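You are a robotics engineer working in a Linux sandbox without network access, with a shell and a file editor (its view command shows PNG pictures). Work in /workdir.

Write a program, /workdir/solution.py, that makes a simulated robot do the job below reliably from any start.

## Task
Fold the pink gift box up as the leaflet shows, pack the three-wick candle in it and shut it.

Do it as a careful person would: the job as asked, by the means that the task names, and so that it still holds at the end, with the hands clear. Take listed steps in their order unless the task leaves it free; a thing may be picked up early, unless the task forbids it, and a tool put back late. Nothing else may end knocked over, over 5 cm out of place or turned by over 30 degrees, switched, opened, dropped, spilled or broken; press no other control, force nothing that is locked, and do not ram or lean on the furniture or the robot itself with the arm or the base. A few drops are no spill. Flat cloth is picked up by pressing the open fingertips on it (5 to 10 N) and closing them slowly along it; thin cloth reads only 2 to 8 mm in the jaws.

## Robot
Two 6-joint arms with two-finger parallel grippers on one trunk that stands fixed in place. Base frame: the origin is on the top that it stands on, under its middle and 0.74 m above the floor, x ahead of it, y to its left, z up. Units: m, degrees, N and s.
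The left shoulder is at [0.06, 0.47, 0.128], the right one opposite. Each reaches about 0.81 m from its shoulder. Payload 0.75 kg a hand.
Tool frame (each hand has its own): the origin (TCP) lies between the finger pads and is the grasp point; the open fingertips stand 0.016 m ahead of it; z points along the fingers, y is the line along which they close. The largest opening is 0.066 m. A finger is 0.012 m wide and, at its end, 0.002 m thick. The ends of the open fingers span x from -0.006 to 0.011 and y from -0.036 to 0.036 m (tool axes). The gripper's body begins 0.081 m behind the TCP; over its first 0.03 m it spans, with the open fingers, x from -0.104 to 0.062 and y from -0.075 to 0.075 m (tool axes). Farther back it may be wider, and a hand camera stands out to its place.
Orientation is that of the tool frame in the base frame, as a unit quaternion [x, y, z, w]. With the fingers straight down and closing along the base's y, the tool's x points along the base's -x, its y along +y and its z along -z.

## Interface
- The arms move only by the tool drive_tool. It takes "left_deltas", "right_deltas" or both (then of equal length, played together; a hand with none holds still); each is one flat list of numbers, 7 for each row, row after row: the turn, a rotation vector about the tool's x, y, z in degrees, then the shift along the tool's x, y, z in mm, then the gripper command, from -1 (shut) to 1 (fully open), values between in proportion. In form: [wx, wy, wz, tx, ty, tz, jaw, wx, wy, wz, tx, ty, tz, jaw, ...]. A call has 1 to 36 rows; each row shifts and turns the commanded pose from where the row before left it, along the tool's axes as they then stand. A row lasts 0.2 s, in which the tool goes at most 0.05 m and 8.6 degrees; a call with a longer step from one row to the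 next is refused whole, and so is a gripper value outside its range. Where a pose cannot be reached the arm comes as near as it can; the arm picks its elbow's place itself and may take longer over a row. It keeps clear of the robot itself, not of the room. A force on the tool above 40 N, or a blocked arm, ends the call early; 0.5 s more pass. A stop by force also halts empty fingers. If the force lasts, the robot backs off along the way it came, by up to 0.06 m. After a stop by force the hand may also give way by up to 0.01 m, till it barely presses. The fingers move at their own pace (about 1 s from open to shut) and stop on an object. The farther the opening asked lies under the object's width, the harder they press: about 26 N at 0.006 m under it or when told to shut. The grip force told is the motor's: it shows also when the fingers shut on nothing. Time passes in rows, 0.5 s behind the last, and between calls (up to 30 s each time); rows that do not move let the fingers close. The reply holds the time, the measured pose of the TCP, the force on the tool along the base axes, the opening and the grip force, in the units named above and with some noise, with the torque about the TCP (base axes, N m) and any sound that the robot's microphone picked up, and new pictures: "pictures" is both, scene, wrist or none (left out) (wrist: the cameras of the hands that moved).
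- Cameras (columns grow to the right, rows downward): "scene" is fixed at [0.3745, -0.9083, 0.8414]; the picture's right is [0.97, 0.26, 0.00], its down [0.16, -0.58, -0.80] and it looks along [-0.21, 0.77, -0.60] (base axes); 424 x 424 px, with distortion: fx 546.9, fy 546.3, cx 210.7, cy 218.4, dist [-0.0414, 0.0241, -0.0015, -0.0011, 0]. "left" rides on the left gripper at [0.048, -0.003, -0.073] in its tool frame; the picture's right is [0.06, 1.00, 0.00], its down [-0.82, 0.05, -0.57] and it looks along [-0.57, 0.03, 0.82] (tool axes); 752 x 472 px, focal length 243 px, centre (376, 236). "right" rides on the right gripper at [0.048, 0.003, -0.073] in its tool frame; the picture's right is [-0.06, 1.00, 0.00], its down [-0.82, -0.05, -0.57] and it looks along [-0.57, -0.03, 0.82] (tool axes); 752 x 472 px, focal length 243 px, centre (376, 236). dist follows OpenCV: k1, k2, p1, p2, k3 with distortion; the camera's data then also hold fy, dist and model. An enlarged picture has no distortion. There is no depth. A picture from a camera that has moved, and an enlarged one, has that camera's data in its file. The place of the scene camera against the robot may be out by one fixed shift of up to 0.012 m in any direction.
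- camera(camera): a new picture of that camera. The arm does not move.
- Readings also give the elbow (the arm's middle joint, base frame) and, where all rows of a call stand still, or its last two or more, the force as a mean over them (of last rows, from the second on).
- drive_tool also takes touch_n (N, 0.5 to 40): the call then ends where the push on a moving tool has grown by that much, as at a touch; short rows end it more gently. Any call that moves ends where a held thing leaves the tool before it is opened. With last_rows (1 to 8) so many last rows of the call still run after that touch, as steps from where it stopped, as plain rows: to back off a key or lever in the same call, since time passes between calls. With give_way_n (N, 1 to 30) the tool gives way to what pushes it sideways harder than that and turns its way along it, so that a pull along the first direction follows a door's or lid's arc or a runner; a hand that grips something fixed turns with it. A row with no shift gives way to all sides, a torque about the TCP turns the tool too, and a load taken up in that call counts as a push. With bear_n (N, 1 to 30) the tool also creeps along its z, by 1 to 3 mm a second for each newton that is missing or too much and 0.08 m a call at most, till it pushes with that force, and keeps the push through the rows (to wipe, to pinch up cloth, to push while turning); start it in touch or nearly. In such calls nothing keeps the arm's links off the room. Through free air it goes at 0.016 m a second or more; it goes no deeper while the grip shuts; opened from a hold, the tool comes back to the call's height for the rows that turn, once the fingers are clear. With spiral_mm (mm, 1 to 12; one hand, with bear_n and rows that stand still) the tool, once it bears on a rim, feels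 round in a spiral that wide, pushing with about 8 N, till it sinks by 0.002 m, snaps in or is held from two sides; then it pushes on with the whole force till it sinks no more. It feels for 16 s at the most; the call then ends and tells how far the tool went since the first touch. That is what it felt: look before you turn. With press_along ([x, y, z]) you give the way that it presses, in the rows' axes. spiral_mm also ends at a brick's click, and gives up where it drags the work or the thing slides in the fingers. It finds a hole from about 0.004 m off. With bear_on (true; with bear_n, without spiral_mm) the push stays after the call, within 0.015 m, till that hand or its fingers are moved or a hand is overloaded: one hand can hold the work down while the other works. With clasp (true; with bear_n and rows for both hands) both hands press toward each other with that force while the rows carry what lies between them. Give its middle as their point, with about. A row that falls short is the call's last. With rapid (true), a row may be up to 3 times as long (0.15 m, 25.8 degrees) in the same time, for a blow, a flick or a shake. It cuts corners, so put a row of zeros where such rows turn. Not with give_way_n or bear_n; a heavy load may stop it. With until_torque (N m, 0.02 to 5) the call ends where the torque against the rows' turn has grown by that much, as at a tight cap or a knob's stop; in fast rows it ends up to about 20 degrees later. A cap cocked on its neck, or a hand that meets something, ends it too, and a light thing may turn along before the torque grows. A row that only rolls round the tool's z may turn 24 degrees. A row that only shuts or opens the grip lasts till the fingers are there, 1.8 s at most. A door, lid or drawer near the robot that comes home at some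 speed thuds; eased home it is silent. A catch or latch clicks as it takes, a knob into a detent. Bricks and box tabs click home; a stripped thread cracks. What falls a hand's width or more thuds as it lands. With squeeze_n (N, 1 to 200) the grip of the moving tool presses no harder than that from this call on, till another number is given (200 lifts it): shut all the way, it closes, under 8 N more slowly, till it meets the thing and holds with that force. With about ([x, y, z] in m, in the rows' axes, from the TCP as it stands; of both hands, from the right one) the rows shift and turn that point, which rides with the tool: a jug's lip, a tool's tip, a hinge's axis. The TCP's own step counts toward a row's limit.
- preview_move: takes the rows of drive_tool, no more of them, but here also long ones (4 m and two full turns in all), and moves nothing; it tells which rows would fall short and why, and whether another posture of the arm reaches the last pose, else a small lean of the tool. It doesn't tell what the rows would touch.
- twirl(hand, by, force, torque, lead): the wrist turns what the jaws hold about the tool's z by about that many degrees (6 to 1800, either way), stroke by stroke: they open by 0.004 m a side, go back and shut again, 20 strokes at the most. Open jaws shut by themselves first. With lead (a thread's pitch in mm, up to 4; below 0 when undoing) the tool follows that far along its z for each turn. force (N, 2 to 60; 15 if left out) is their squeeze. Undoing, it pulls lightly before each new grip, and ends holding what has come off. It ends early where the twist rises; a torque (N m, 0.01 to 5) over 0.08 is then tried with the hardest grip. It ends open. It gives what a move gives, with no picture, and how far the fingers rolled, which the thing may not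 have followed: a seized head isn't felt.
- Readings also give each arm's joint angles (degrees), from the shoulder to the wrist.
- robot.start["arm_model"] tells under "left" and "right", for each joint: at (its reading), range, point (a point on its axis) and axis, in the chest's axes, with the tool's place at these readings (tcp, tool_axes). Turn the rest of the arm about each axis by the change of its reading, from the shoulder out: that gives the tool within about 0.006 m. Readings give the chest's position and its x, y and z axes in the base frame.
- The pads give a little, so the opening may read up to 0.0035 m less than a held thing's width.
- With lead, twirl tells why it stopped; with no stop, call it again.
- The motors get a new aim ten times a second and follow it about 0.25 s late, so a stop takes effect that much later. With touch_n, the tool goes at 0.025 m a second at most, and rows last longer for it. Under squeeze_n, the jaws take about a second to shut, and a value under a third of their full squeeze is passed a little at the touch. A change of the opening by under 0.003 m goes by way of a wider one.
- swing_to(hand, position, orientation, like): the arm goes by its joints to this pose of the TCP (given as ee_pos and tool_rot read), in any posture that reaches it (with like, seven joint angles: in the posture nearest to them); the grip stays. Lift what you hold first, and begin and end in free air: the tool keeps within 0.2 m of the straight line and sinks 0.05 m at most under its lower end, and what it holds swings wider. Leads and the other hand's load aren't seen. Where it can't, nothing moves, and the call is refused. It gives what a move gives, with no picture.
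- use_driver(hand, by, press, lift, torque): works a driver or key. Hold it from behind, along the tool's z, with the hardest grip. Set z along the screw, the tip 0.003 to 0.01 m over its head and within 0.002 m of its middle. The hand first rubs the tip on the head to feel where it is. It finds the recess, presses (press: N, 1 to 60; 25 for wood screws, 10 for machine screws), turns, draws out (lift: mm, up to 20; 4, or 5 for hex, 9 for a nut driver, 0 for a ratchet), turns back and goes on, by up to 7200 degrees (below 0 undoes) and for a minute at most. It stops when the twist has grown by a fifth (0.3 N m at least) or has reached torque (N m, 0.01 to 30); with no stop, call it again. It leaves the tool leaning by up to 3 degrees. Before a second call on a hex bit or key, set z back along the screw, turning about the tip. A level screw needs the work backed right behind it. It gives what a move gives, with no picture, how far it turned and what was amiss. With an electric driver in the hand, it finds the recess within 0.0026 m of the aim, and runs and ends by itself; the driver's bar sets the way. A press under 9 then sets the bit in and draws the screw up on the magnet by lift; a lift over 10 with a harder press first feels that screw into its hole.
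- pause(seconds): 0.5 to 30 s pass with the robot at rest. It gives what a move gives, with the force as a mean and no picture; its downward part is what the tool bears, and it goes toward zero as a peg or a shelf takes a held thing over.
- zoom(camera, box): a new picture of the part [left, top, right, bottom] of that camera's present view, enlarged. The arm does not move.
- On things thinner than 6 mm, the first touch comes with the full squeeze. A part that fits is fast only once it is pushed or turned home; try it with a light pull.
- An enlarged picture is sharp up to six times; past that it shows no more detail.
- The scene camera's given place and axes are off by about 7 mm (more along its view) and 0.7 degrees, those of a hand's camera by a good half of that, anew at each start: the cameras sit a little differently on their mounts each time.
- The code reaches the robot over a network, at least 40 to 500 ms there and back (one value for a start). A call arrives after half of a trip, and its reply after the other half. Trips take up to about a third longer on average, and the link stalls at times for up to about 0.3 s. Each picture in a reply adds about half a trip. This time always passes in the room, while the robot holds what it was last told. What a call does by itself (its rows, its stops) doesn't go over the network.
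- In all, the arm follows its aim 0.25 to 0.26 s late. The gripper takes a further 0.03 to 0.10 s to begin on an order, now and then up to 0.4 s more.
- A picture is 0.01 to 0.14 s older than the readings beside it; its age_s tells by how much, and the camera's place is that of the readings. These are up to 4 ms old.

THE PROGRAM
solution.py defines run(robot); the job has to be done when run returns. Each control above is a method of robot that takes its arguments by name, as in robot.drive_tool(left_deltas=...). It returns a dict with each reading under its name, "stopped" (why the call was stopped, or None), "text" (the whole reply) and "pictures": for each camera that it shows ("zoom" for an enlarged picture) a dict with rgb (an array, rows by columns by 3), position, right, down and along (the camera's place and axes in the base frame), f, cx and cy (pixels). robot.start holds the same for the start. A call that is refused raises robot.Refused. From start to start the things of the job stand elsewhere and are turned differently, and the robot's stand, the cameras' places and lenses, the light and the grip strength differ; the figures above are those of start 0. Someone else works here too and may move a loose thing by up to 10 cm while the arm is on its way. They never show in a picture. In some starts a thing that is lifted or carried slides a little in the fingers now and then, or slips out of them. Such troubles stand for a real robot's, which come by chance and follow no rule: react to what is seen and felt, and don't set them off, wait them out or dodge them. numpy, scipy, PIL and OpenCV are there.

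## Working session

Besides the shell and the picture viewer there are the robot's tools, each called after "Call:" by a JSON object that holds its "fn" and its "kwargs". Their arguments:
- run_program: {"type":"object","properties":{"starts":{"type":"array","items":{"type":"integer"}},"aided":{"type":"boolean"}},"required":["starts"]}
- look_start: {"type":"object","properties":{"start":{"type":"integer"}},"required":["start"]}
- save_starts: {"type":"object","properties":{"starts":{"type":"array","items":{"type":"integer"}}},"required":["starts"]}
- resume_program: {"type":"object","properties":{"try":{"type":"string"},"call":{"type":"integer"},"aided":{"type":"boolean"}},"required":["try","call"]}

Start 0 reads:
t: 0.0
left_ee_pos: [0.3544, 0.2664, 0.2372]
left_tool_rot: [0.0, 1.0, 0.003, -0.004]
left_ft_force: [0.2, 0.2, 0.6]
left_torque: [0.04, 0.04, -0.03]
left_opening: 0.066
left_finger_force: 0.1
left_joint angles: [34.7, 0.1, 0.0, 88.2, 0.1, 92.4, 34.6]
left_elbow: [0.1073, 0.4362, 0.429]
right_ee_pos: [0.3479, -0.0638, 0.2051]
right_tool_rot: [-0.001, 1.0, -0.006, -0.004]
right_ft_force: [1.0, -0.6, -0.2]
right_torque: [-0.03, 0.0, 0.01]
right_opening: 0.0663
right_finger_force: 0.1
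right_joint angles: [54.6, 30.9, 0.0, 49.5, 0.0, 100.5, 54.5]
right_elbow: [0.1778, -0.3038, 0.3545]
chest position: [-0.0001, 0.0001, 0.128]
chest axes: [[1.0, 0.0004, 0.0], [-0.0004, 1.0, 0.0], [0.0, 0.0, 1.0]]
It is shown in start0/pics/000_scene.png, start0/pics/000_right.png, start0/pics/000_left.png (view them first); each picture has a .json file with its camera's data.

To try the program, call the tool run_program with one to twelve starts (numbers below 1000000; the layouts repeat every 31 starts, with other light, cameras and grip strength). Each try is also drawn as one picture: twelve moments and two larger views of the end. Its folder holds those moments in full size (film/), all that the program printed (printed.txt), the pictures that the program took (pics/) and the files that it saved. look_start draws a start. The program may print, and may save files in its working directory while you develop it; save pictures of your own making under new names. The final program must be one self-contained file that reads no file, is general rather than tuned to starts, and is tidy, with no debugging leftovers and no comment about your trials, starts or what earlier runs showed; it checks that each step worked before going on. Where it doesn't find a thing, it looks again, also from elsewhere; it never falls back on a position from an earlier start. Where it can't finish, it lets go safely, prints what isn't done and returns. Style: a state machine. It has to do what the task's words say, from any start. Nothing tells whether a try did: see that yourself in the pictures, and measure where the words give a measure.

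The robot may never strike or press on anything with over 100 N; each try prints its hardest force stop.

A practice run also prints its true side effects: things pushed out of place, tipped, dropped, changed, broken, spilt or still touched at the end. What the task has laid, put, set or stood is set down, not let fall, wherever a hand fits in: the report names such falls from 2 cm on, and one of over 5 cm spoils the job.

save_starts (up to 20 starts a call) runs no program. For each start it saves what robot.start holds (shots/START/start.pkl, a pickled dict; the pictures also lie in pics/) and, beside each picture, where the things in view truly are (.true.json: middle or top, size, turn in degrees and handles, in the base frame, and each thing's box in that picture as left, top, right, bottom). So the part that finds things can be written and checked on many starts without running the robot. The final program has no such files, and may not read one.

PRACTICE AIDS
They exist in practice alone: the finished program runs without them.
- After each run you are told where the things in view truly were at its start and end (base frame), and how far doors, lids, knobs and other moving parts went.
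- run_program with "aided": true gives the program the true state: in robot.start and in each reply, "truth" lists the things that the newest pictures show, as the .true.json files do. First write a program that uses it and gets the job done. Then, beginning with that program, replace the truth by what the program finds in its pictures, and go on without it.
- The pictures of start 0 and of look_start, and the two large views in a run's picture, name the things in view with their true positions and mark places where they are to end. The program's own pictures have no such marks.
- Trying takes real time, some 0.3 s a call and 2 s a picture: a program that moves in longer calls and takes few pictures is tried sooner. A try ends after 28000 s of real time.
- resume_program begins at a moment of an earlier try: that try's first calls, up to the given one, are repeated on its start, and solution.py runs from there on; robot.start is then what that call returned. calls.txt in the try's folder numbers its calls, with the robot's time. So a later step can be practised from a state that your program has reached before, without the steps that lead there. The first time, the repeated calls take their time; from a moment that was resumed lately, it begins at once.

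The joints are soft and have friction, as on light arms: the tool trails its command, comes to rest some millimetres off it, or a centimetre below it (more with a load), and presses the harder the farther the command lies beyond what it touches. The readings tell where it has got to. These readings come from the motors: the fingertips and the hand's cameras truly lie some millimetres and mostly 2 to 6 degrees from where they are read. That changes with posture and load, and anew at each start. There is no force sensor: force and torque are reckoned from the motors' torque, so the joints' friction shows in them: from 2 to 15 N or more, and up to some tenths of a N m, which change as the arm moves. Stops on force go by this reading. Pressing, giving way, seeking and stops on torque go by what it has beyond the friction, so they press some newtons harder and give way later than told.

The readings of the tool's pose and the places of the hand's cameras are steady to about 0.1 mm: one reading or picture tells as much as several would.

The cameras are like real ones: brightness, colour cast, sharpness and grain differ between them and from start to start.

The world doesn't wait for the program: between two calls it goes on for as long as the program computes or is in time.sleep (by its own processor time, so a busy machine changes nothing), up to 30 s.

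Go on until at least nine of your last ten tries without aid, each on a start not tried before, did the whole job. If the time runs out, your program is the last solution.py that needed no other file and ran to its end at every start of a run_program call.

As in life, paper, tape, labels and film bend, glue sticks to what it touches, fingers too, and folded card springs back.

```bash
cd /workdir; ls -laR . | head -50; cat start0/pics/*.json; nproc; free -g
```

```text
.:
total 16
drwxr-xr-x  4 agent agent 4096 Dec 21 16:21 .
drwxr-xr-x 22 root  root  4096 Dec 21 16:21 ..
drwxr-xr-x  2 agent agent 4096 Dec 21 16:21 pics
drwxr-xr-x  3 agent agent 4096 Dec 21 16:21 start0

./pics:
total 8
drwxr-xr-x 2 agent agent 4096 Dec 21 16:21 .
drwxr-xr-x 4 agent agent 4096 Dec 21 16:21 ..

./start0:
total 12
drwxr-xr-x 3 agent agent 4096 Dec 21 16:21 .
drwxr-xr-x 4 agent agent 4096 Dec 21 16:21 ..
drwxr-xr-x 2 agent agent 4096 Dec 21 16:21 pics

./start0/pics:
total 1028
drwxr-xr-x 2 agent agent   4096 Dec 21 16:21 .
drwxr-xr-x 3 agent agent   4096 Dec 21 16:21 ..
-rw-r--r-- 1 agent agent    195 Jan  1  1970 000_left.json
-rw-r--r-- 1 agent agent 367755 Jan  1  1970 000_left.png
-rw-r--r-- 1 agent agent    199 Jan  1  1970 000_right.json
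-rw-r--r-- 1 agent agent 385482 Jan  1  1970 000_right.png
-rw-r--r-- 1 agent agent    278 Jan  1  1970 000_scene.json
-rw-r--r-- 1 agent agent 274238 Jan  1  1970 000_scene.png
{"position": [0.3078, 0.2629, 0.311], "right": [-0.06, 0.9982, 0.0059], "down": [0.8223, 0.0461, 0.5672], "along": [0.5659, 0.0389, -0.8236], "f": 243.2, "cx": 376.0, "cy": 236.0, "age_s": 0.114}{"position": [0.3011, -0.0602, 0.2787], "right": [0.0571, 0.9983, -0.0123], "down": [0.8222, -0.04, 0.5678], "along": [0.5663, -0.0426, -0.8231], "f": 243.2, "cx": 376.0, "cy": 236.0, "age_s": 0.139}{"position": [0.3745, -0.9083, 0.8414], "right": [0.9658, 0.2593, 0.0], "down": [0.1562, -0.5819, -0.7981], "along": [-0.2069, 0.7708, -0.6025], "f": 546.9, "cx": 210.7, "cy": 218.4, "fy": 546.3, "dist": [-0.0414, 0.0241, -0.0015, -0.0011, 0], "model": "radial", "age_s": 0.136}2
               total        used        free      shared  buff/cache   available
Mem:               3           0           3           0           0           3
Swap:              0           0           0
```

View /workdir/start0/pics/000_scene.png

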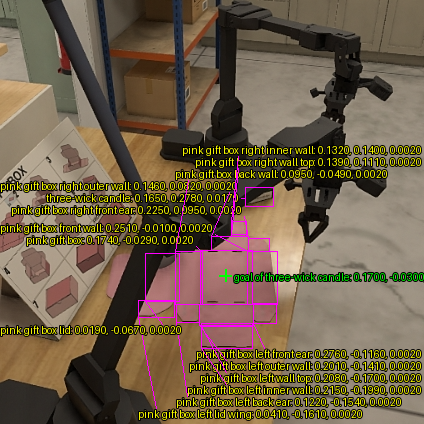

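View /workdir/start0/pics/000_right.png

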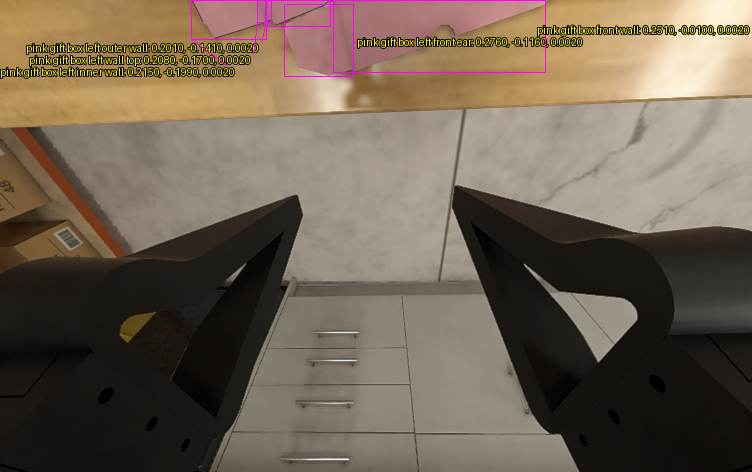

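View /workdir/start0/pics/000_left.png

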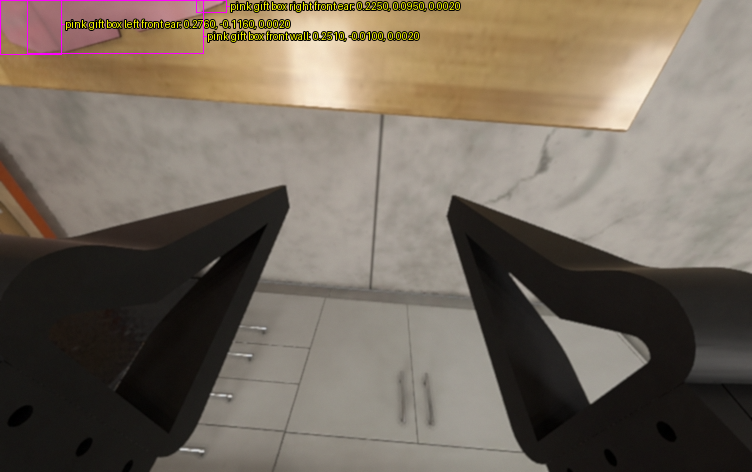

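Call:
{"fn": "save_starts", "kwargs": {"starts": [0,1,2,3,4,5,6,7,8,9,10,11,12,13,14,15,16,17,18,19]}}

```text
shots/0: start.pkl, pics/000_scene.true.json, pics/000_right.true.json, pics/000_left.true.json
shots/1: start.pkl, pics/000_scene.true.json, pics/000_right.true.json, pics/000_left.true.json
shots/2: start.pkl, pics/000_scene.true.json, pics/000_right.true.json, pics/000_left.true.json
shots/3: start.pkl, pics/000_scene.true.json, pics/000_right.true.json, pics/000_left.true.json
shots/4: start.pkl, pics/000_scene.true.json, pics/000_right.true.json, pics/000_left.true.json
shots/5: start.pkl, pics/000_scene.true.json, pics/000_right.true.json, pics/000_left.true.json
shots/6: start.pkl, pics/000_scene.true.json, pics/000_right.true.json, pics/000_left.true.json
shots/7: start.pkl, pics/000_scene.true.json, pics/000_right.true.json, pics/000_left.true.json
shots/8: start.pkl, pics/000_scene.true.json, pics/000_right.true.json, pics/000_left.true.json
shots/9: start.pkl, pics/000_scene.true.json, pics/000_right.true.json, pics/000_left.true.json
shots/10: start.pkl, pics/000_scene.true.json, pics/000_right.true.json, pics/000_left.true.json
shots/11: start.pkl, pics/000_scene.true.json, pics/000_right.true.json, pics/000_left.true.json
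shots/12: start.pkl, pics/000_scene.true.json, pics/000_right.true.json, pics/000_left.true.json
shots/13: start.pkl, pics/000_scene.true.json, pics/000_right.true.json, pics/000_left.true.json
shots/14: start.pkl, pics/000_scene.true.json, pics/000_right.true.json, pics/000_left.true.json
shots/15: start.pkl, pics/000_scene.true.json, pics/000_right.true.json, pics/000_left.true.json
shots/16: start.pkl, pics/000_scene.true.json, pics/000_right.true.json, pics/000_left.true.json
shots/17: start.pkl, pics/000_scene.true.json, pics/000_right.true.json, pics/000_left.true.json
shots/18: start.pkl, pics/000_scene.true.json, pics/000_right.true.json, pics/000_left.true.json
shots/19: start.pkl, pics/000_scene.true.json, pics/000_right.true.json, pics/000_left.true.json
```

Call:
{"fn": "look_start", "kwargs": {"start": 1}}

```text
t: 0.0
left_ee_pos: [0.2852, 0.3501, 0.277]
left_tool_rot: [0.0, 1.0, 0.001, -0.004]
left_ft_force: [0.0, -0.2, 0.2]
left_torque: [0.0, -0.03, 0.0]
left_opening: 0.0661
left_finger_force: 0.1
left_joint angles: [28.0, -18.7, 0.0, 100.0, 0.1, 99.2, 27.9]
left_elbow: [0.025, 0.488, 0.429]
right_ee_pos: [0.3534, -0.0242, 0.2067]
right_tool_rot: [-0.001, 1.0, -0.005, -0.004]
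right_ft_force: [1.6, 2.2, 1.5]
right_torque: [-0.03, 0.02, 0.02]
right_opening: 0.0657
right_finger_force: 0.2
right_joint angles: [56.6, 47.0, 0.0, 19.9, 0.0, 113.8, 56.5]
right_elbow: [0.2028, -0.2509, 0.291]
chest position: [0.0001, 0.0001, 0.1279]
chest axes: [[1.0, 0.0, 0.0], [0.0, 1.0, 0.0], [0.0, 0.0, 1.0]]
pictures: runs/002_start1/pics/000_scene.png, runs/002_start1/pics/000_right.png, runs/002_start1/pics/000_left.png
```

```bash
cd /workdir; ls shots/0 shots/0/pics; python3 -c "
import json
d=json.load(open('shots/0/pics/000_scene.true.json'))
print(type(d))
for t in (d if isinstance(d,list) else d.items()): print(t)
import pickle
s=pickle.load(open('shots/0/start.pkl','rb'))
for k,v in s.items():
    if k!='pictures': print(k,v)
"; python3 -V; pip list 2>/dev/null
```

```text
shots/0:
pics
start.pkl

shots/0/pics:
000_left.json
000_left.png
000_left.true.json
000_right.json
000_right.png
000_right.true.json
000_scene.json
000_scene.png
000_scene.true.json
<class 'dict'>
('time_s', 0.0)
('things', [{'name': 'pink gift box', 'centre': [0.174, -0.029, 0.002], 'size': [0.176, 0.108, 0.003], 'yaw': 104.0, 'tilt': 0, 'foot_top_z': [0.0, 0.003], 'box': [200, 250, 252, 304]}, {'name': 'three-wick candle', 'centre': [0.165, 0.278, 0.017], 'size': [0.125, 0.052, 0.034], 'yaw': 38.0, 'tilt': 0, 'foot_top_z': [0.0, 0.034], 'box': [245, 187, 273, 206]}, {'name': 'pink gift box inside', 'top': [0.17, -0.03, 0.003], 'size': [0.132, 0.081], 'yaw': 104.0}, {'name': 'pink gift box left front ear', 'centre': [0.276, -0.116, 0.002], 'handles': [[0.277, -0.135, 0.002]], 'moves': 'turns', 'axis': [-0.97, -0.24, 0.0], 'pivot': [0.273, -0.092, 0.002], 'now': -0.0, 'shut_open': [90.0, 0.0], 'box': [253, 303, 276, 323]}, {'name': 'pink gift box front wall', 'centre': [0.251, -0.01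, 0.002], 'moves': 'turns', 'axis': [0.24, -0.97, 0.0], 'pivot': [0.226, -0.016, 0.002], 'now': 0.0, 'shut_open': [90.0, 0.0], 'box': [247, 251, 277, 304]}, {'name': 'pink gift box left outer wall', 'centre': [0.201, -0.141, 0.002], 'moves': 'turns', 'axis': [-0.97, -0.24, 0.0], 'pivot': [0.195, -0.115, 0.002], 'now': -0.0, 'shut_open': [90.0, 0.0], 'box': [199, 304, 253, 325]}, {'name': 'pink gift box left wall top', 'centre': [0.208, -0.17, 0.002], 'moves': 'turns', 'axis': [-0.97, -0.24, 0.0], 'pivot': [0.207, -0.167, 0.002], 'now': 0.0, 'shut_open': [90.0, 0.0], 'box': [201, 323, 252, 326]}, {'name': 'pink gift box left inner wall', 'centre': [0.215, -0.199, 0.002], 'handles': [[0.219, -0.216, 0.002]], 'moves': 'turns', 'axis': [-0.97, -0.24, 0.0], 'pivot': [0.209, -0.173, 0.002], 'now': 0.0, 'shut_open': [90.0, 0.0], 'box': [201, 326, 252, 348]}, {'name': 'pink gift box right front ear', 'centre': [0.225, 0.095, 0.002], 'handles': [[0.216, 0.112, 0.002]], 'moves': 'turns', 'axis': [0.97, 0.24, 0.0], 'pivot': [0.232, 0.072, 0.002], 'now': -0.0, 'shut_open': [90.0, 0.0], 'box': [248, 238, 269, 251]}, {'name': 'pink gift box left back ear', 'centre': [0.122, -0.154, 0.002], 'handles': [[0.131, -0.171, 0.002]], 'moves': 'turns', 'axis': [-0.97, -0.24, 0.0], 'pivot': [0.115, -0.131, 0.002], 'now': 0.0, 'shut_open': [90.0, 0.0], 'box': [176, 304, 199, 322]}, {'name': 'pink gift box right outer wall', 'centre': [0.146, 0.082, 0.002], 'moves': 'turns', 'axis': [0.97, 0.24, 0.0], 'pivot': [0.152, 0.056, 0.002], 'now': -0.0, 'shut_open': [90.0, 0.0], 'box': [211, 236, 248, 250]}, {'name': 'pink gift box back wall', 'centre': [0.095, -0.049, 0.002], 'moves': 'turns', 'axis': [-0.24, 0.97, 0.0], 'pivot': [0.121, -0.042, 0.002], 'now': -0.0, 'shut_open': [90.0, 0.0], 'box': [175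, 251, 202, 304]}, {'name': 'pink gift box right wall top', 'centre': [0.139, 0.111, 0.002], 'moves': 'turns', 'axis': [0.97, 0.24, 0.0], 'pivot': [0.14, 0.108, 0.002], 'now': 0.0, 'shut_open': [90.0, 0.0], 'box': [231, 234, 246, 236]}, {'name': 'pink gift box right inner wall', 'centre': [0.132, 0.14, 0.002], 'handles': [[0.128, 0.158, 0.002]], 'moves': 'turns', 'axis': [0.97, 0.24, 0.0], 'pivot': [0.138, 0.114, 0.002], 'now': 0.0, 'shut_open': [90.0, 0.0], 'box': [231, 221, 246, 234]}, {'name': 'pink gift box left lid wing', 'centre': [0.041, -0.161, 0.002], 'handles': [[0.033, -0.18, 0.002]], 'moves': 'turns', 'axis': [-0.97, -0.24, 0.0], 'pivot': [0.039, -0.142, 0.002], 'now': 0.0, 'shut_open': [90.0, 0.0], 'box': [138, 300, 174, 317]}, {'name': 'pink gift box lid', 'centre': [0.019, -0.067, 0.002], 'moves': 'turns', 'axis': [-0.24, 0.97, 0.0], 'pivot': [0.07, -0.055, 0.002], 'now': -0.0, 'shut_open': [90.0, 0.0], 'box': [145, 253, 179, 301]}])
stopped None
text t: 0.0
left_ee_pos: [0.3544, 0.2664, 0.2372]
left_tool_rot: [0.0, 1.0, 0.003, -0.004]
left_ft_force: [0.2, 0.2, 0.6]
left_torque: [0.04, 0.04, -0.03]
left_opening: 0.066
left_finger_force: 0.1
left_joint angles: [34.7, 0.1, 0.0, 88.2, 0.1, 92.4, 34.6]
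left_elbow: [0.1073, 0.4362, 0.429]
right_ee_pos: [0.3479, -0.0638, 0.2051]
right_tool_rot: [-0.001, 1.0, -0.006, -0.004]
right_ft_force: [1.0, -0.6, -0.2]
right_torque: [-0.03, 0.0, 0.01]
right_opening: 0.0663
right_finger_force: 0.1
right_joint angles: [54.6, 30.9, 0.0, 49.5, 0.0, 100.5, 54.5]
right_elbow: [0.1778, -0.3038, 0.3545]
chest position: [-0.0001, 0.0001, 0.128]
chest axes: [[1.0, 0.0004, 0.0], [-0.0004, 1.0, 0.0], [0.0, 0.0, 1.0]]
t 0.0
left_ee_pos [0.3544, 0.2664, 0.2372]
left_tool_rot [0.0, 1.0, 0.003, -0.004]
left_ft_force [0.2, 0.2, 0.6]
left_torque [0.04, 0.04, -0.03]
left_opening 0.066
left_finger_force 0.1
left_joint angles [34.7, 0.1, 0.0, 88.2, 0.1, 92.4, 34.6]
left_elbow [0.1073, 0.4362, 0.429]
right_ee_pos [0.3479, -0.0638, 0.2051]
right_tool_rot [-0.001, 1.0, -0.006, -0.004]
right_ft_force [1.0, -0.6, -0.2]
right_torque [-0.03, 0.0, 0.01]
right_opening 0.0663
right_finger_force 0.1
right_joint angles [54.6, 30.9, 0.0, 49.5, 0.0, 100.5, 54.5]
right_elbow [0.1778, -0.3038, 0.3545]
chest position [-0.0001, 0.0001, 0.128]
chest axes [[1.0, 0.0004, 0.0], [-0.0004, 1.0, 0.0], [0.0, 0.0, 1.0]]
arm_model {'left': {'at': [34.66, 0.13, 0.0, 88.15, 0.11, 92.35, 34.59], 'range': [[-175.0, 175.0], [-104.0, 70.0], [0.0, 0.0], [2.0, 178.0], [-175.0, 175.0], [-105.0, 126.0], [-175.0, 175.0]], 'point': [[0.06, 0.47, -0.048], [0.06, 0.47, 0.0], [0.06, 0.47, 0.0], [0.1095, 0.4358, 0.2999], [0.274, 0.3221, 0.3059], [0.3562, 0.2652, 0.3089], [0.3551, 0.2657, 0.2042]], 'axis': [[0.0, 0.0, -1.0], [0.5687, 0.8226, 0.0], [0.0, 0.0, 0.0], [0.5687, 0.8226, 0.0], [-0.8222, 0.5684, -0.03], [0.5687, 0.8225, -0.0018], [0.0101, -0.0047, 0.9999]], 'slides': [False, False, False, False, False, False, False], 'tcp': [0.3543, 0.2662, 0.1092], 'tool_axes': [[-1.0, 0.0003, 0.0093], [0.0004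, 1.0, 0.0047], [-0.0093, 0.0047, -0.9999]]}, 'right': {'at': [54.63, 30.86, 0.0, 49.54, 0.04, 100.49, 54.47], 'range': [[-175.0, 175.0], [-104.0, 70.0], [0.0, 0.0], [2.0, 178.0], [-175.0, 175.0], [-105.0, 126.0], [-175.0, 175.0]], 'point': [[0.06, -0.47, -0.048], [0.06, -0.47, 0.0], [0.06, -0.47, 0.0], [0.1787, -0.3028, 0.227], [0.2928, -0.142, 0.2604], [0.3499, -0.0616, 0.277], [0.3489, -0.0629, 0.1723]], 'axis': [[0.0, 0.0, 1.0], [-0.8155, 0.5788, 0.0], [0.0, 0.0, 0.0], [-0.8155, 0.5788, 0.0], [0.5707, 0.8041, 0.1667], [-0.8155, 0.5787, 0.0007], [-0.0096, -0.0124, -0.9999]], 'slides': [False, False, False, False, False, False, False], 'tcp': [0.348, -0.0641, 0.0773], 'tool_axes': [[-1.0, -0.0021, 0.0089], [-0.0022, 0.9999, -0.0124], [-0.0088, -0.0124, -0.9999]]}}
Python 3.13.15
```

```bash
cd /workdir; python3 -c "
from PIL import Image
W=Image.new('RGB',(424*4,424*3))
for i in range(12):
    W.paste(Image.open(f'shots/{i}/pics/000_scene.png'),((i%4)*424,(i//4)*424))
W.save('pics/m1.png')
"
```

```text
(no output)
```

View /workdir/pics/m1.png

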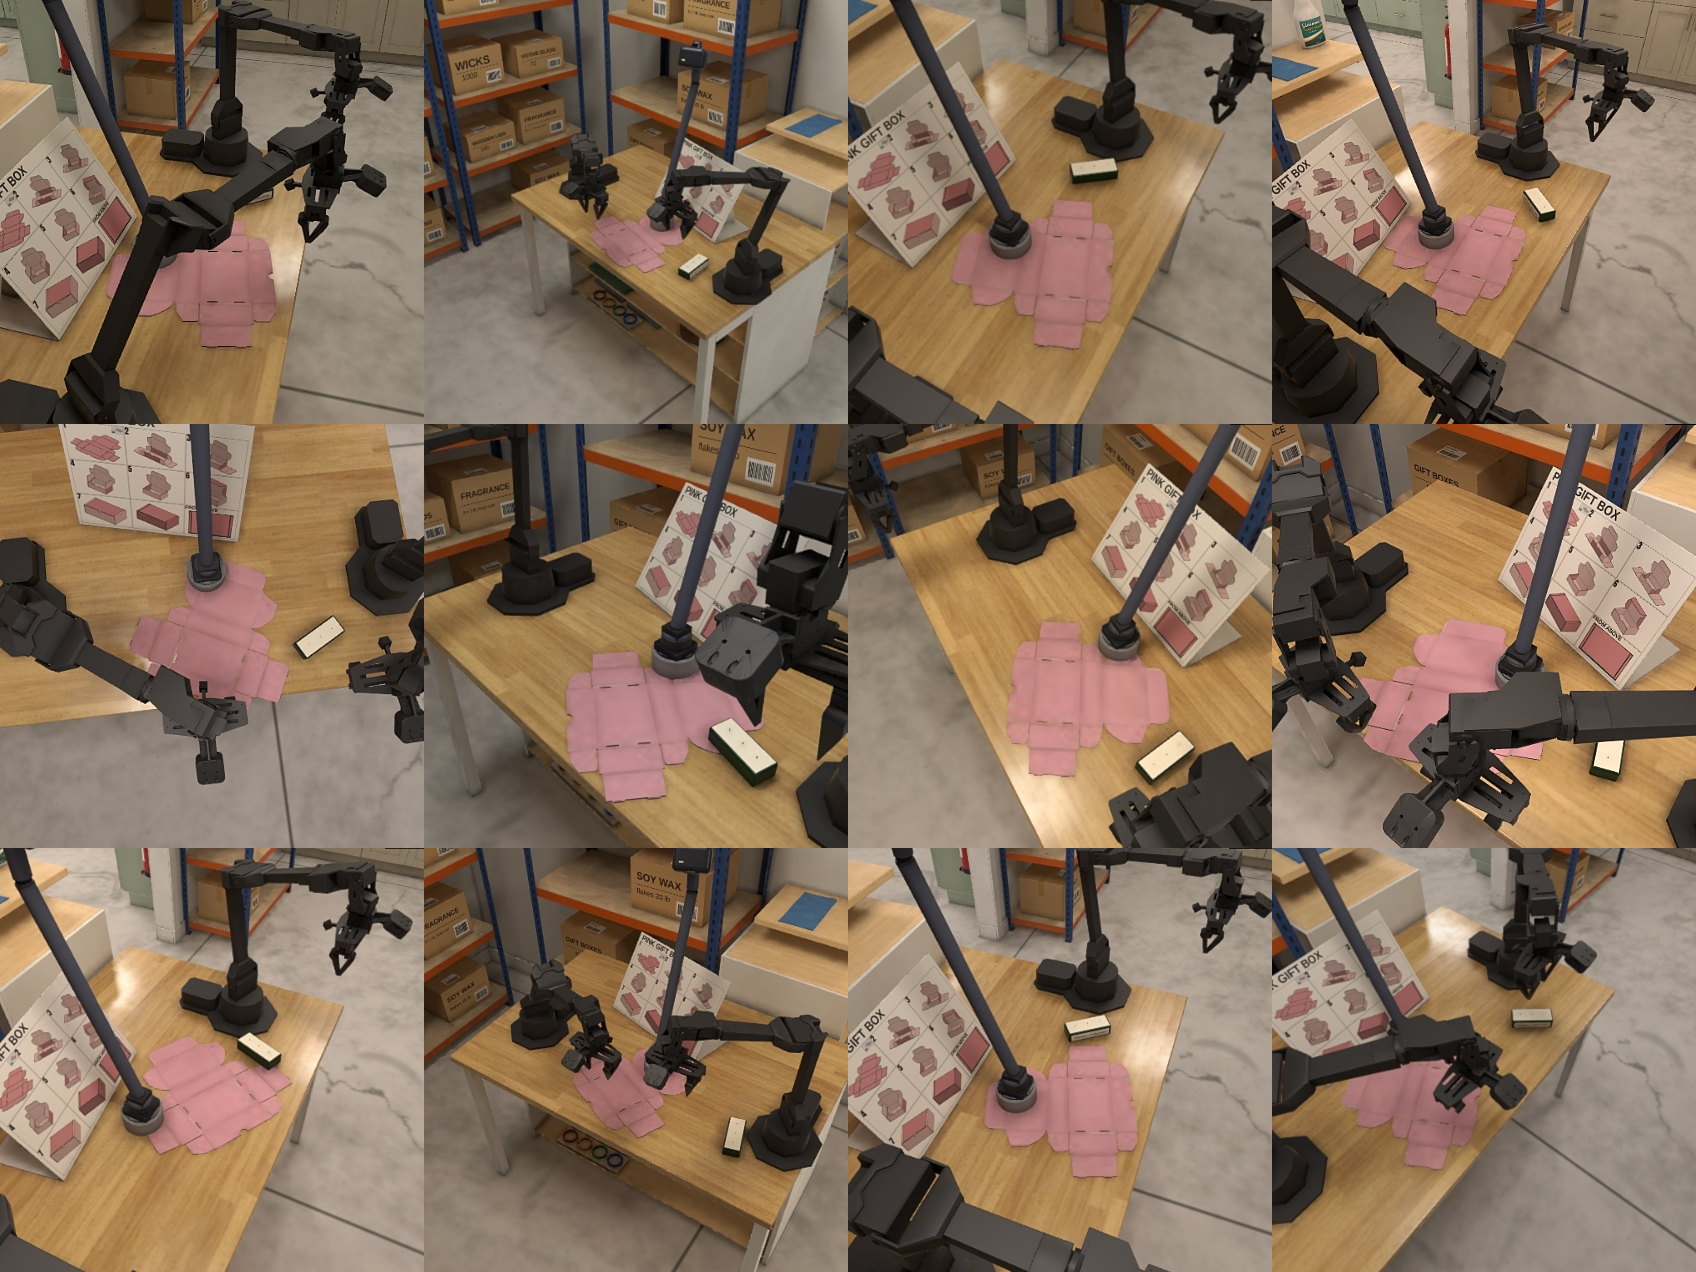

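Call:
{"fn": "save_starts", "kwargs": {"starts": [20,21,22,23,24,25,26,27,28,29,30,31,32,33,34,35,36,37,38,39]}}

```text
shots/20: start.pkl, pics/000_scene.true.json, pics/000_right.true.json, pics/000_left.true.json
shots/21: start.pkl, pics/000_scene.true.json, pics/000_right.true.json, pics/000_left.true.json
shots/22: start.pkl, pics/000_scene.true.json, pics/000_right.true.json, pics/000_left.true.json
shots/23: start.pkl, pics/000_scene.true.json, pics/000_right.true.json, pics/000_left.true.json
shots/24: start.pkl, pics/000_scene.true.json, pics/000_right.true.json, pics/000_left.true.json
shots/25: start.pkl, pics/000_scene.true.json, pics/000_right.true.json, pics/000_left.true.json
shots/26: start.pkl, pics/000_scene.true.json, pics/000_right.true.json, pics/000_left.true.json
shots/27: start.pkl, pics/000_scene.true.json, pics/000_right.true.json, pics/000_left.true.json
shots/28: start.pkl, pics/000_scene.true.json, pics/000_right.true.json, pics/000_left.true.json
shots/29: start.pkl, pics/000_scene.true.json, pics/000_right.true.json, pics/000_left.true.json
shots/30: start.pkl, pics/000_scene.true.json, pics/000_right.true.json, pics/000_left.true.json
shots/31: start.pkl, pics/000_scene.true.json, pics/000_right.true.json, pics/000_left.true.json
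shots/32: start.pkl, pics/000_scene.true.json, pics/000_right.true.json, pics/000_left.true.json
shots/33: start.pkl, pics/000_scene.true.json, pics/000_right.true.json, pics/000_left.true.json
shots/34: start.pkl, pics/000_scene.true.json, pics/000_right.true.json, pics/000_left.true.json
shots/35: start.pkl, pics/000_scene.true.json, pics/000_right.true.json, pics/000_left.true.json
shots/36: start.pkl, pics/000_scene.true.json, pics/000_right.true.json, pics/000_left.true.json
shots/37: start.pkl, pics/000_scene.true.json, pics/000_right.true.json, pics/000_left.true.json
shots/38: start.pkl, pics/000_scene.true.json, pics/000_right.true.json, pics/000_left.true.json
shots/39: start.pkl, pics/000_scene.true.json, pics/000_right.true.json, pics/000_left.true.json
```

```bash
cd /workdir; python3 -c "
import json,pickle,numpy as np
for i in range(40):
    th={}
    for c in ['scene','left','right']:
        d=json.load(open(f'shots/{i}/pics/000_{c}.true.json'))
        for t in d['things']: th[t['name']]=t
    s=pickle.load(open(f'shots/{i}/start.pkl','rb'))
    b=th.get('pink gift box',{});c=th.get('three-wick candle',{});l=th.get('pink gift box front wall',{})
    print(i,b.get('centre'),b.get('size'),b.get('yaw'),l.get('axis'),'|',c.get('centre'),c.get('size'),c.get('yaw'),'|',np.round(s['pictures']['scene']['position'],2),s['pictures']['scene']['rgb'].shape[:2],round(s['pictures']['scene']['f']),s['arm_model']['left']['point'][1],[n for n in th if 'pink' not in n and 'candle' not in n])
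"; python3 -c "
import numpy,scipy,cv2,PIL;print(numpy.__version__,scipy.__version__,cv2.__version__,PIL.__version__)"; python3 -c "import mujoco" ; python3 -c "import matplotlib"; which gcc g++
```

```text
0 [0.174, -0.029, 0.002] [0.176, 0.108, 0.003] 104.0 [0.24, -0.97, 0.0] | [0.165, 0.278, 0.017] [0.125, 0.052, 0.034] 38.0 | [ 0.37 -0.91  0.84] (424, 424) 547 [0.06, 0.47, 0.0] []
1 [0.188, -0.005, 0.002] [0.176, 0.108, 0.003] 80.0 [-0.17, -0.99, 0.0] | [0.121, 0.293, 0.017] [0.125, 0.052, 0.034] -174.0 | [1.32 1.35 1.25] (424, 424) 547 [0.06, 0.47, 0.0] []
2 [0.148, 0.005, 0.002] [0.176, 0.108, 0.003] 113.0 None | [0.073, 0.298, 0.017] [0.125, 0.052, 0.034] -142.0 | [ 0.43 -0.52  0.92] (424, 424) 479 [0.06, 0.47, 0.0] []
3 [0.131, 0.004, 0.002] [0.176, 0.108, 0.003] 99.0 [0.16, -0.99, 0.0] | [0.195, 0.259, 0.017] [0.125, 0.052, 0.034] -40.0 | [ 0.53 -0.63  0.77] (424, 424) 403 [0.06, 0.47, 0.0] []
4 [0.222, -0.018, 0.002] [0.176, 0.108, 0.003] 64.0 [-0.44, -0.9, 0.0] | [0.203, 0.263, 0.017] [0.125, 0.052, 0.034] -61.0 | [ 0.32 -0.04  1.04] (424, 424) 413 [0.06, 0.47, 0.0] []
5 [0.183, 0.041, 0.002] [0.176, 0.108, 0.003] 54.0 None | [0.11, 0.261, 0.019] [0.125, 0.052, 0.034] -103.0 | [0.67 0.59 0.67] (424, 424) 512 [0.06, 0.47, 0.0] []
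6 [0.197, 0.041, 0.002] [0.176, 0.108, 0.003] 58.0 None | [0.078, 0.297, 0.017] [0.125, 0.052, 0.034] 7.0 | [0.46 0.48 0.94] (424, 424) 453 [0.06, 0.47, 0.0] []
7 [0.163, -0.07, 0.002] [0.176, 0.108, 0.003] 112.0 [0.38, -0.93, 0.0] | [0.039, 0.225, 0.017] [0.125, 0.052, 0.034] -162.0 | [0.51 0.29 0.8 ] (424, 424) 469 [0.06, 0.47, 0.0] []
8 [0.149, 0.124, 0.002] [0.176, 0.108, 0.003] 59.0 None | [0.173, 0.327, 0.019] [0.125, 0.052, 0.034] 158.0 | [ 0.44 -0.53  0.92] (424, 424) 460 [0.06, 0.47, 0.0] []
9 [0.156, -0.062, 0.002] [0.176, 0.108, 0.003] 66.0 [-0.41, -0.91, 0.0] | [0.136, 0.343, 0.017] [0.125, 0.052, 0.034] 17.0 | [1.12 0.66 1.3 ] (424, 424) 547 [0.06, 0.47, 0.0] []
10 [0.18, 0.045, 0.002] [0.176, 0.108, 0.003] 111.0 None | [0.091, 0.285, 0.017] [0.125, 0.052, 0.034] 37.0 | [ 0.34 -0.61  0.89] (424, 424) 452 [0.06, 0.47, 0.0] []
11 [0.198, -0.065, 0.002] [0.176, 0.108, 0.003] 121.0 [0.51, -0.86, 0.0] | [0.241, 0.304, 0.017] [0.125, 0.052, 0.034] 40.0 | [ 0.57 -0.33  0.82] (424, 424) 341 [0.06, 0.47, 0.0] []
12 [0.232, -0.035, 0.002] [0.176, 0.108, 0.003] 74.0 [-0.28, -0.96, 0.0] | [0.087, 0.235, 0.017] [0.125, 0.052, 0.034] 162.0 | [0.57 0.63 1.14] (424, 424) 547 [0.06, 0.47, 0.0] []
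13 [0.149, -0.143, 0.002] [0.176, 0.108, 0.003] 55.0 [-0.57, -0.82, 0.0] | [0.079, 0.267, 0.017] [0.125, 0.052, 0.034] 147.0 | [1.23 0.76 1.09] (424, 424) 547 [0.06, 0.47, 0.0] []
14 [0.252, 0.057, 0.002] [0.176, 0.108, 0.003] 97.0 [0.12, -0.99, 0.0] | [0.1, 0.235, 0.017] [0.125, 0.052, 0.034] 116.0 | [ 1.02 -1.32  1.49] (424, 424) 547 [0.06, 0.47, 0.0] []
15 [0.185, -0.085, 0.002] [0.176, 0.108, 0.003] 107.0 [0.29, -0.96, 0.0] | [0.236, 0.211, 0.017] [0.125, 0.052, 0.034] -28.0 | [0.37 0.25 0.93] (424, 424) 387 [0.06, 0.47, 0.0] []
16 [0.121, -0.088, 0.002] [0.176, 0.108, 0.003] 85.0 [-0.09, -1.0, 0.0] | [0.193, 0.256, 0.017] [0.125, 0.052, 0.034] 2.0 | [0.5  0.34 0.85] (424, 424) 417 [0.06, 0.47, 0.0] []
17 [0.159, 0.041, 0.002] [0.176, 0.108, 0.003] 64.0 [-0.44, -0.9, 0.0] | [0.202, 0.293, 0.019] [0.125, 0.052, 0.034] -68.0 | [0.71 0.42 0.74] (424, 424) 546 [0.06, 0.47, 0.0] []
18 [0.168, 0.048, 0.002] [0.176, 0.108, 0.003] 125.0 None | [0.071, 0.275, 0.019] [0.125, 0.052, 0.034] 89.0 | [0.24 0.61 0.96] (424, 424) 447 [0.06, 0.47, 0.0] []
19 [0.162, -0.087, 0.002] [0.176, 0.108, 0.003] 67.0 [-0.38, -0.92, 0.0] | [0.104, 0.29, 0.017] [0.125, 0.052, 0.034] 36.0 | [1.35 1.21 1.35] (424, 424) 547 [0.06, 0.47, 0.0] []
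20 [0.222, -0.019, 0.002] [0.176, 0.108, 0.003] 93.0 [0.05, -1.0, 0.0] | [0.216, 0.333, 0.017] [0.125, 0.052, 0.034] 2.0 | [ 0.21 -0.67  0.62] (424, 424) 341 [0.06, 0.47, 0.0] []
21 [0.158, -0.034, 0.002] [0.176, 0.108, 0.003] 102.0 [0.21, -0.98, 0.0] | [0.103, 0.26, 0.017] [0.125, 0.052, 0.034] -44.0 | [0.82 0.81 1.37] (424, 424) 547 [0.06, 0.47, 0.0] []
22 [0.162, -0.007, 0.002] [0.176, 0.108, 0.003] 92.0 [0.03, -1.0, 0.0] | [0.167, 0.255, 0.019] [0.125, 0.052, 0.034] -115.0 | [ 0.37 -0.85  0.93] (424, 424) 538 [0.06, 0.47, 0.0] []
23 [0.185, 0.036, 0.002] [0.176, 0.108, 0.003] 67.0 None | [0.176, 0.242, 0.019] [0.125, 0.052, 0.034] -173.0 | [0.98 0.67 0.81] (424, 424) 528 [0.06, 0.47, 0.0] []
24 [0.15, 0.039, 0.002] [0.176, 0.108, 0.003] 110.0 None | [0.134, 0.284, 0.019] [0.125, 0.052, 0.034] 50.0 | [ 1.02 -0.85  1.36] (424, 424) 547 [0.06, 0.47, 0.0] []
25 [0.215, 0.042, 0.002] [0.176, 0.108, 0.003] 95.0 [0.09, -1.0, 0.0] | [0.182, 0.259, 0.019] [0.125, 0.052, 0.034] 90.0 | [0.61 0.44 0.76] (424, 424) 528 [0.06, 0.47, 0.0] []
26 [0.195, -0.021, 0.002] [0.176, 0.108, 0.003] 90.0 None | [0.094, 0.303, 0.017] [0.125, 0.052, 0.034] 126.0 | [ 0.31 -0.58  0.91] (424, 424) 457 [0.06, 0.47, 0.0] []
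27 [0.218, -0.014, 0.002] [0.176, 0.108, 0.003] 109.0 [0.32, -0.95, 0.0] | [0.097, 0.295, 0.017] [0.125, 0.052, 0.034] -116.0 | [ 0.2  -0.65  0.66] (424, 424) 354 [0.06, 0.47, 0.0] []
28 [0.157, -0.032, 0.002] [0.176, 0.108, 0.003] 92.0 [0.03, -1.0, 0.0] | [0.111, 0.262, 0.017] [0.125, 0.052, 0.034] 37.0 | [ 0.48 -1.18  1.13] (424, 424) 547 [0.06, 0.47, 0.0] []
29 [0.222, -0.014, 0.002] [0.176, 0.108, 0.003] 89.0 [-0.01, -1.0, 0.0] | [0.108, 0.269, 0.017] [0.125, 0.052, 0.034] 28.0 | [0.7  1.23 1.  ] (424, 424) 547 [0.06, 0.47, 0.0] []
30 [0.161, -0.074, 0.002] [0.176, 0.108, 0.003] 87.0 [-0.06, -1.0, 0.0] | [0.099, 0.256, 0.017] [0.125, 0.052, 0.034] -150.0 | [ 0.73 -0.91  1.32] (424, 424) 547 [0.06, 0.47, 0.0] []
31 [0.174, -0.029, 0.002] [0.176, 0.108, 0.003] 104.0 [0.24, -0.97, 0.0] | [0.165, 0.278, 0.017] [0.125, 0.052, 0.034] 38.0 | [ 0.61 -1.21  1.03] (424, 424) 547 [0.06, 0.47, 0.0] []
32 [0.188, -0.005, 0.002] [0.176, 0.108, 0.003] 81.0 [-0.16, -0.99, 0.0] | [0.121, 0.293, 0.017] [0.125, 0.052, 0.034] -174.0 | [ 0.64 -1.34  1.57] (424, 424) 547 [0.06, 0.47, 0.0] []
33 [0.148, 0.005, 0.002] [0.176, 0.108, 0.003] 113.0 [0.39, -0.92, 0.0] | None None None | [ 0.46 -0.37  0.76] (424, 424) 375 [0.06, 0.47, 0.0] []
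34 [0.131, 0.004, 0.002] [0.176, 0.108, 0.003] 99.0 None | [0.195, 0.259, 0.017] [0.125, 0.052, 0.034] -40.0 | [ 0.88 -0.66  1.03] (424, 424) 523 [0.06, 0.47, 0.0] []
35 [0.222, -0.018, 0.002] [0.176, 0.108, 0.003] 64.0 [-0.44, -0.9, 0.0] | [0.202, 0.263, 0.017] [0.125, 0.052, 0.034] -61.0 | [0.66 0.36 0.82] (424, 424) 486 [0.06, 0.47, 0.0] []
36 [0.183, 0.041, 0.002] [0.176, 0.108, 0.003] 54.0 None | [0.11, 0.261, 0.019] [0.125, 0.052, 0.034] -103.0 | [0.76 0.47 0.67] (424, 424) 360 [0.06, 0.47, 0.0] []
37 [0.197, 0.041, 0.002] [0.176, 0.108, 0.003] 58.0 [-0.53, -0.85, 0.0] | [0.078, 0.297, 0.017] [0.125, 0.052, 0.034] 7.0 | [ 0.56 -0.6   0.79] (424, 424) 451 [0.06, 0.47, 0.0] []
38 [0.163, -0.07, 0.002] [0.176, 0.108, 0.003] 112.0 [0.38, -0.93, 0.0] | [0.039, 0.225, 0.017] [0.125, 0.052, 0.034] -162.0 | [ 0.64 -1.08  1.16] (424, 424) 547 [0.06, 0.47, 0.0] []
39 [0.149, 0.124, 0.002] [0.176, 0.108, 0.003] 59.0 None | [0.173, 0.327, 0.019] [0.125, 0.052, 0.034] 158.0 | [ 0.69 -0.62  0.67] (424, 424) 440 [0.06, 0.47, 0.0] []
2.3.5 1.16.1 4.12.0 12.3.0Traceback (most recent call last):
  File "<string>", line 1, in <module>
    import matplotlib
ModuleNotFoundError: No module named 'matplotlib'
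which: no gcc in (/usr/local/sbin:/usr/local/bin:/usr/sbin:/usr/bin:/sbin:/bin)
which: no g++ in (/usr/local/sbin:/usr/local/bin:/usr/sbin:/usr/bin:/sbin:/bin)
```

```bash
cd /workdir; python3 -c "import mujoco;print(mujoco.__version__)"; cat > solution.py <<'EOF'
import numpy as np
def run(robot):
    print({k:type(v) for k,v in robot.start.items()})
    for t in robot.start.get('truth',[]): print(t)
    for box in ([230,40,424,270],[270,60,350,140],[320,80,400,160],[350,110,424,190],[245,100,325,180],[290,130,370,210],[330,160,410,240],[225,140,305,220],[260,170,340,250],[290,190,370,270],[90,180,290,380]):
        r=robot.zoom(camera='scene',box=box)
        print(r['text'])
        print({k:(v.shape if k=='rgb' else v) for k,v in r['pictures']['zoom'].items()})
EOF
```

```text
3.10.0
```

Call:
{"fn": "run_program", "kwargs": {"starts": [7], "aided": true}}

```text
start 7: the program ran to its end; ended at 8 s after 11 calls; force stops 0; side effects: none; picture: runs/004_start7/film.png
truly, at the start (base frame, m): pink gift box middle [0.163, -0.07, 0.002], turned 112.0 degrees; three-wick candle middle [0.039, 0.225, 0.017], turned -162.0 degrees; pink gift box inside top [0.159, -0.071, 0.003], turned 112.0 degrees; pink gift box left front ear middle [0.277, -0.141, 0.002], turned to -0.0 degrees (shut 90.0, open 0.0); pink gift box front wall middle [0.237, -0.04, 0.002], turned to 0.0 degrees (shut 90.0, open 0.0); pink gift box right front ear middle [0.195, 0.06, 0.002], turned to -0.0 degrees (shut 90.0, open 0.0); pink gift box left outer wall middle [0.206, -0.176, 0.002], turned to -0.0 degrees (shut 90.0, open 0.0); pink gift box left wall top middle [0.217, -0.204, 0.002], turned to 0.0 degrees (shut 90.0, open 0.0); pink gift box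 left inner wall middle [0.228, -0.231, 0.002], turned to 0.0 degrees (shut 90.0, open 0.0); pink gift box right outer wall middle [0.119, 0.037, 0.002], turned to -0.0 degrees (shut 90.0, open 0.0); pink gift box left back ear middle [0.13, -0.2, 0.002], turned to 0.0 degrees (shut 90.0, open 0.0); pink gift box right wall top middle [0.108, 0.064, 0.002], turned to 0.0 degrees (shut 90.0, open 0.0); pink gift box right inner wall middle [0.097, 0.092, 0.002], turned to 0.0 degrees (shut 90.0, open 0.0); pink gift box back wall middle [0.088, -0.1, 0.002], turned to -0.0 degrees (shut 90.0, open 0.0); pink gift box left lid wing middle [0.05, -0.219, 0.002], turned to 0.0 degrees (shut 90.0, open 0.0); pink gift box lid middle [0.015, -0.13, 0.002], turned to -0.0 degrees (shut 90.0, open 0.0)
truly, at the end (base frame, m): pink gift box middle [0.163, -0.07, 0.002], turned 112.0 degrees; three-wick candle middle [0.039, 0.225, 0.017], turned -162.0 degrees; pink gift box inside top [0.159, -0.071, 0.003], turned 112.0 degrees; pink gift box left front ear middle [0.277, -0.141, 0.002], turned to -0.0 degrees (shut 90.0, open 0.0); pink gift box front wall middle [0.237, -0.04, 0.002], turned to 0.0 degrees (shut 90.0, open 0.0); pink gift box left outer wall middle [0.206, -0.176, 0.002], turned to -0.0 degrees (shut 90.0, open 0.0); pink gift box right front ear middle [0.195, 0.06, 0.002], turned to -0.0 degrees (shut 90.0, open 0.0); pink gift box left wall top middle [0.217, -0.204, 0.002], turned to 0.0 degrees (shut 90.0, open 0.0); pink gift box left inner wall middle [0.228, -0.231, 0.002], turned to 0.0 degrees (shut 90.0, open 0.0); pink gift box left back ear middle [0.13, -0.2, 0.002], turned to 0.0 degrees (shut 90.0, open 0.0); pink gift box right outer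 wall middle [0.119, 0.037, 0.002], turned to -0.0 degrees (shut 90.0, open 0.0); pink gift box right wall top middle [0.108, 0.064, 0.002], turned to 0.0 degrees (shut 90.0, open 0.0); pink gift box right inner wall middle [0.097, 0.092, 0.002], turned to 0.0 degrees (shut 90.0, open 0.0); pink gift box back wall middle [0.088, -0.1, 0.002], turned to -0.0 degrees (shut 90.0, open 0.0); pink gift box right back ear middle [0.048, 0.001, 0.002], turned to 0.0 degrees (shut 90.0, open 0.0); pink gift box left lid wing middle [0.05, -0.219, 0.002], turned to 0.0 degrees (shut 90.0, open 0.0)
truly, parts that move: pink gift box left front ear turns from 90 (shut) to 0 (open) degrees: -0 at the start, -0 to -0 on the way, -0 at the end; pink gift box front wall turns from 90 (shut) to 0 (open) degrees: 0 at the start, 0 to 0 on the way, 0 at the end; pink gift box right front ear turns from 90 (shut) to 0 (open) degrees: -0 at the start, -0 to -0 on the way, -0 at the end; pink gift box left outer wall turns from 90 (shut) to 0 (open) degrees: -0 at the start, -0 to -0 on the way, -0 at the end; pink gift box left wall top turns from 90 (shut) to 0 (open) degrees: 0 at the start, 0 to 0 on the way, 0 at the end; pink gift box left inner wall turns from 90 (shut) to 0 (open) degrees: 0 at the start, 0 to 0 on the way, 0 at the end; pink gift box right outer wall turns from 90 (shut) to 0 (open) degrees: -0 at the start, -0 to -0 on the way, -0 at the end; pink gift box left back ear turns from 90 (shut) to 0 (open) degrees: 0 at the start, 0 to 0 on the way, 0 at the end
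2441.9, 'cx': -570.3, 'cy': 727.3, 'age_s': 0.03, 'rgb': (424, 424, 3)}
5.24 times; it has an f, cx and cy of its own
{'position': array([0.507 , 0.2888, 0.8045]), 'right': array([-0.5806,  0.8142,  0.    ]), 'down': array([ 0.6265,  0.4468, -0.6387]), 'along': array([-0.52  , -0.3708, -0.7695]), 'f': 2459.6, 'cx': -719.2, 'cy': 572.9, 'age_s': 0.021, 'rgb': (424, 424, 3)}
5.26 times; it has an f, cx and cy of its own
{'position': array([0.507 , 0.2888, 0.8045]), 'right': array([-0.5806,  0.8142,  0.    ]), 'down': array([ 0.6265,  0.4468, -0.6387]), 'along': array([-0.52  , -0.3708, -0.7695]), 'f': 2469.8, 'cx': -180.6, 'cy': 626.0, 'age_s': 0.018, 'rgb': (424, 424, 3)}
5.24 times; it has an f, cx and cy of its own
{'position': array([0.507 , 0.2888, 0.8045]), 'right': array([-0.5806,  0.8142,  0.    ]), 'down': array([ 0.6265,  0.4468, -0.6387]), 'along': array([-0.52  , -0.3708, -0.7695]), 'f': 2459.6, 'cx': -416.2, 'cy': 466.6, 'age_s': 0.015, 'rgb': (424, 424, 3)}
5.21 times; it has an f, cx and cy of its own
{'position': array([0.507 , 0.2888, 0.8045]), 'right': array([-0.5806,  0.8142,  0.    ]), 'down': array([ 0.6265,  0.4468, -0.6387]), 'along': array([-0.52  , -0.3708, -0.7695]), 'f': 2446.9, 'cx': -623.9, 'cy': 307.9, 'age_s': 0.028, 'rgb': (424, 424, 3)}
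5.28 times; it has an f, cx and cy of its own
{'position': array([0.507 , 0.2888, 0.8045]), 'right': array([-0.5806,  0.8142,  0.    ]), 'down': array([ 0.6265,  0.4468, -0.6387]), 'along': array([-0.52  , -0.3708, -0.7695]), 'f': 2477.5, 'cx': -75.4, 'cy': 415.1, 'age_s': 0.015, 'rgb': (424, 424, 3)}
5.27 times; it has an f, cx and cy of its own
{'position': array([0.507 , 0.2888, 0.8045]), 'right': array([-0.5806,  0.8142,  0.    ]), 'down': array([ 0.6265,  0.4468, -0.6387]), 'along': array([-0.52  , -0.3708, -0.7695]), 'f': 2472.4, 'cx': -260.1, 'cy': 256.0, 'age_s': 0.038, 'rgb': (424, 424, 3)}
5.24 times; it has an f, cx and cy of its own
{'position': array([0.507 , 0.2888, 0.8045]), 'right': array([-0.5806,  0.8142,  0.    ]), 'down': array([ 0.6265,  0.4468, -0.6387]), 'along': array([-0.52  , -0.3708, -0.7695]), 'f': 2459.6, 'cx': -416.2, 'cy': 150.1, 'age_s': 0.015, 'rgb': (424, 424, 3)}
2.10 times; it has an f, cx and cy of its own
{'position': array([0.507 , 0.2888, 0.8045]), 'right': array([-0.5806,  0.8142,  0.    ]), 'down': array([ 0.6265,  0.4468, -0.6387]), 'along': array([-0.52  , -0.3708, -0.7695]), 'f': 987.3, 'cx': 255.7, 'cy': 80.8, 'age_s': 0.042, 'rgb': (424, 424, 3)}
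```

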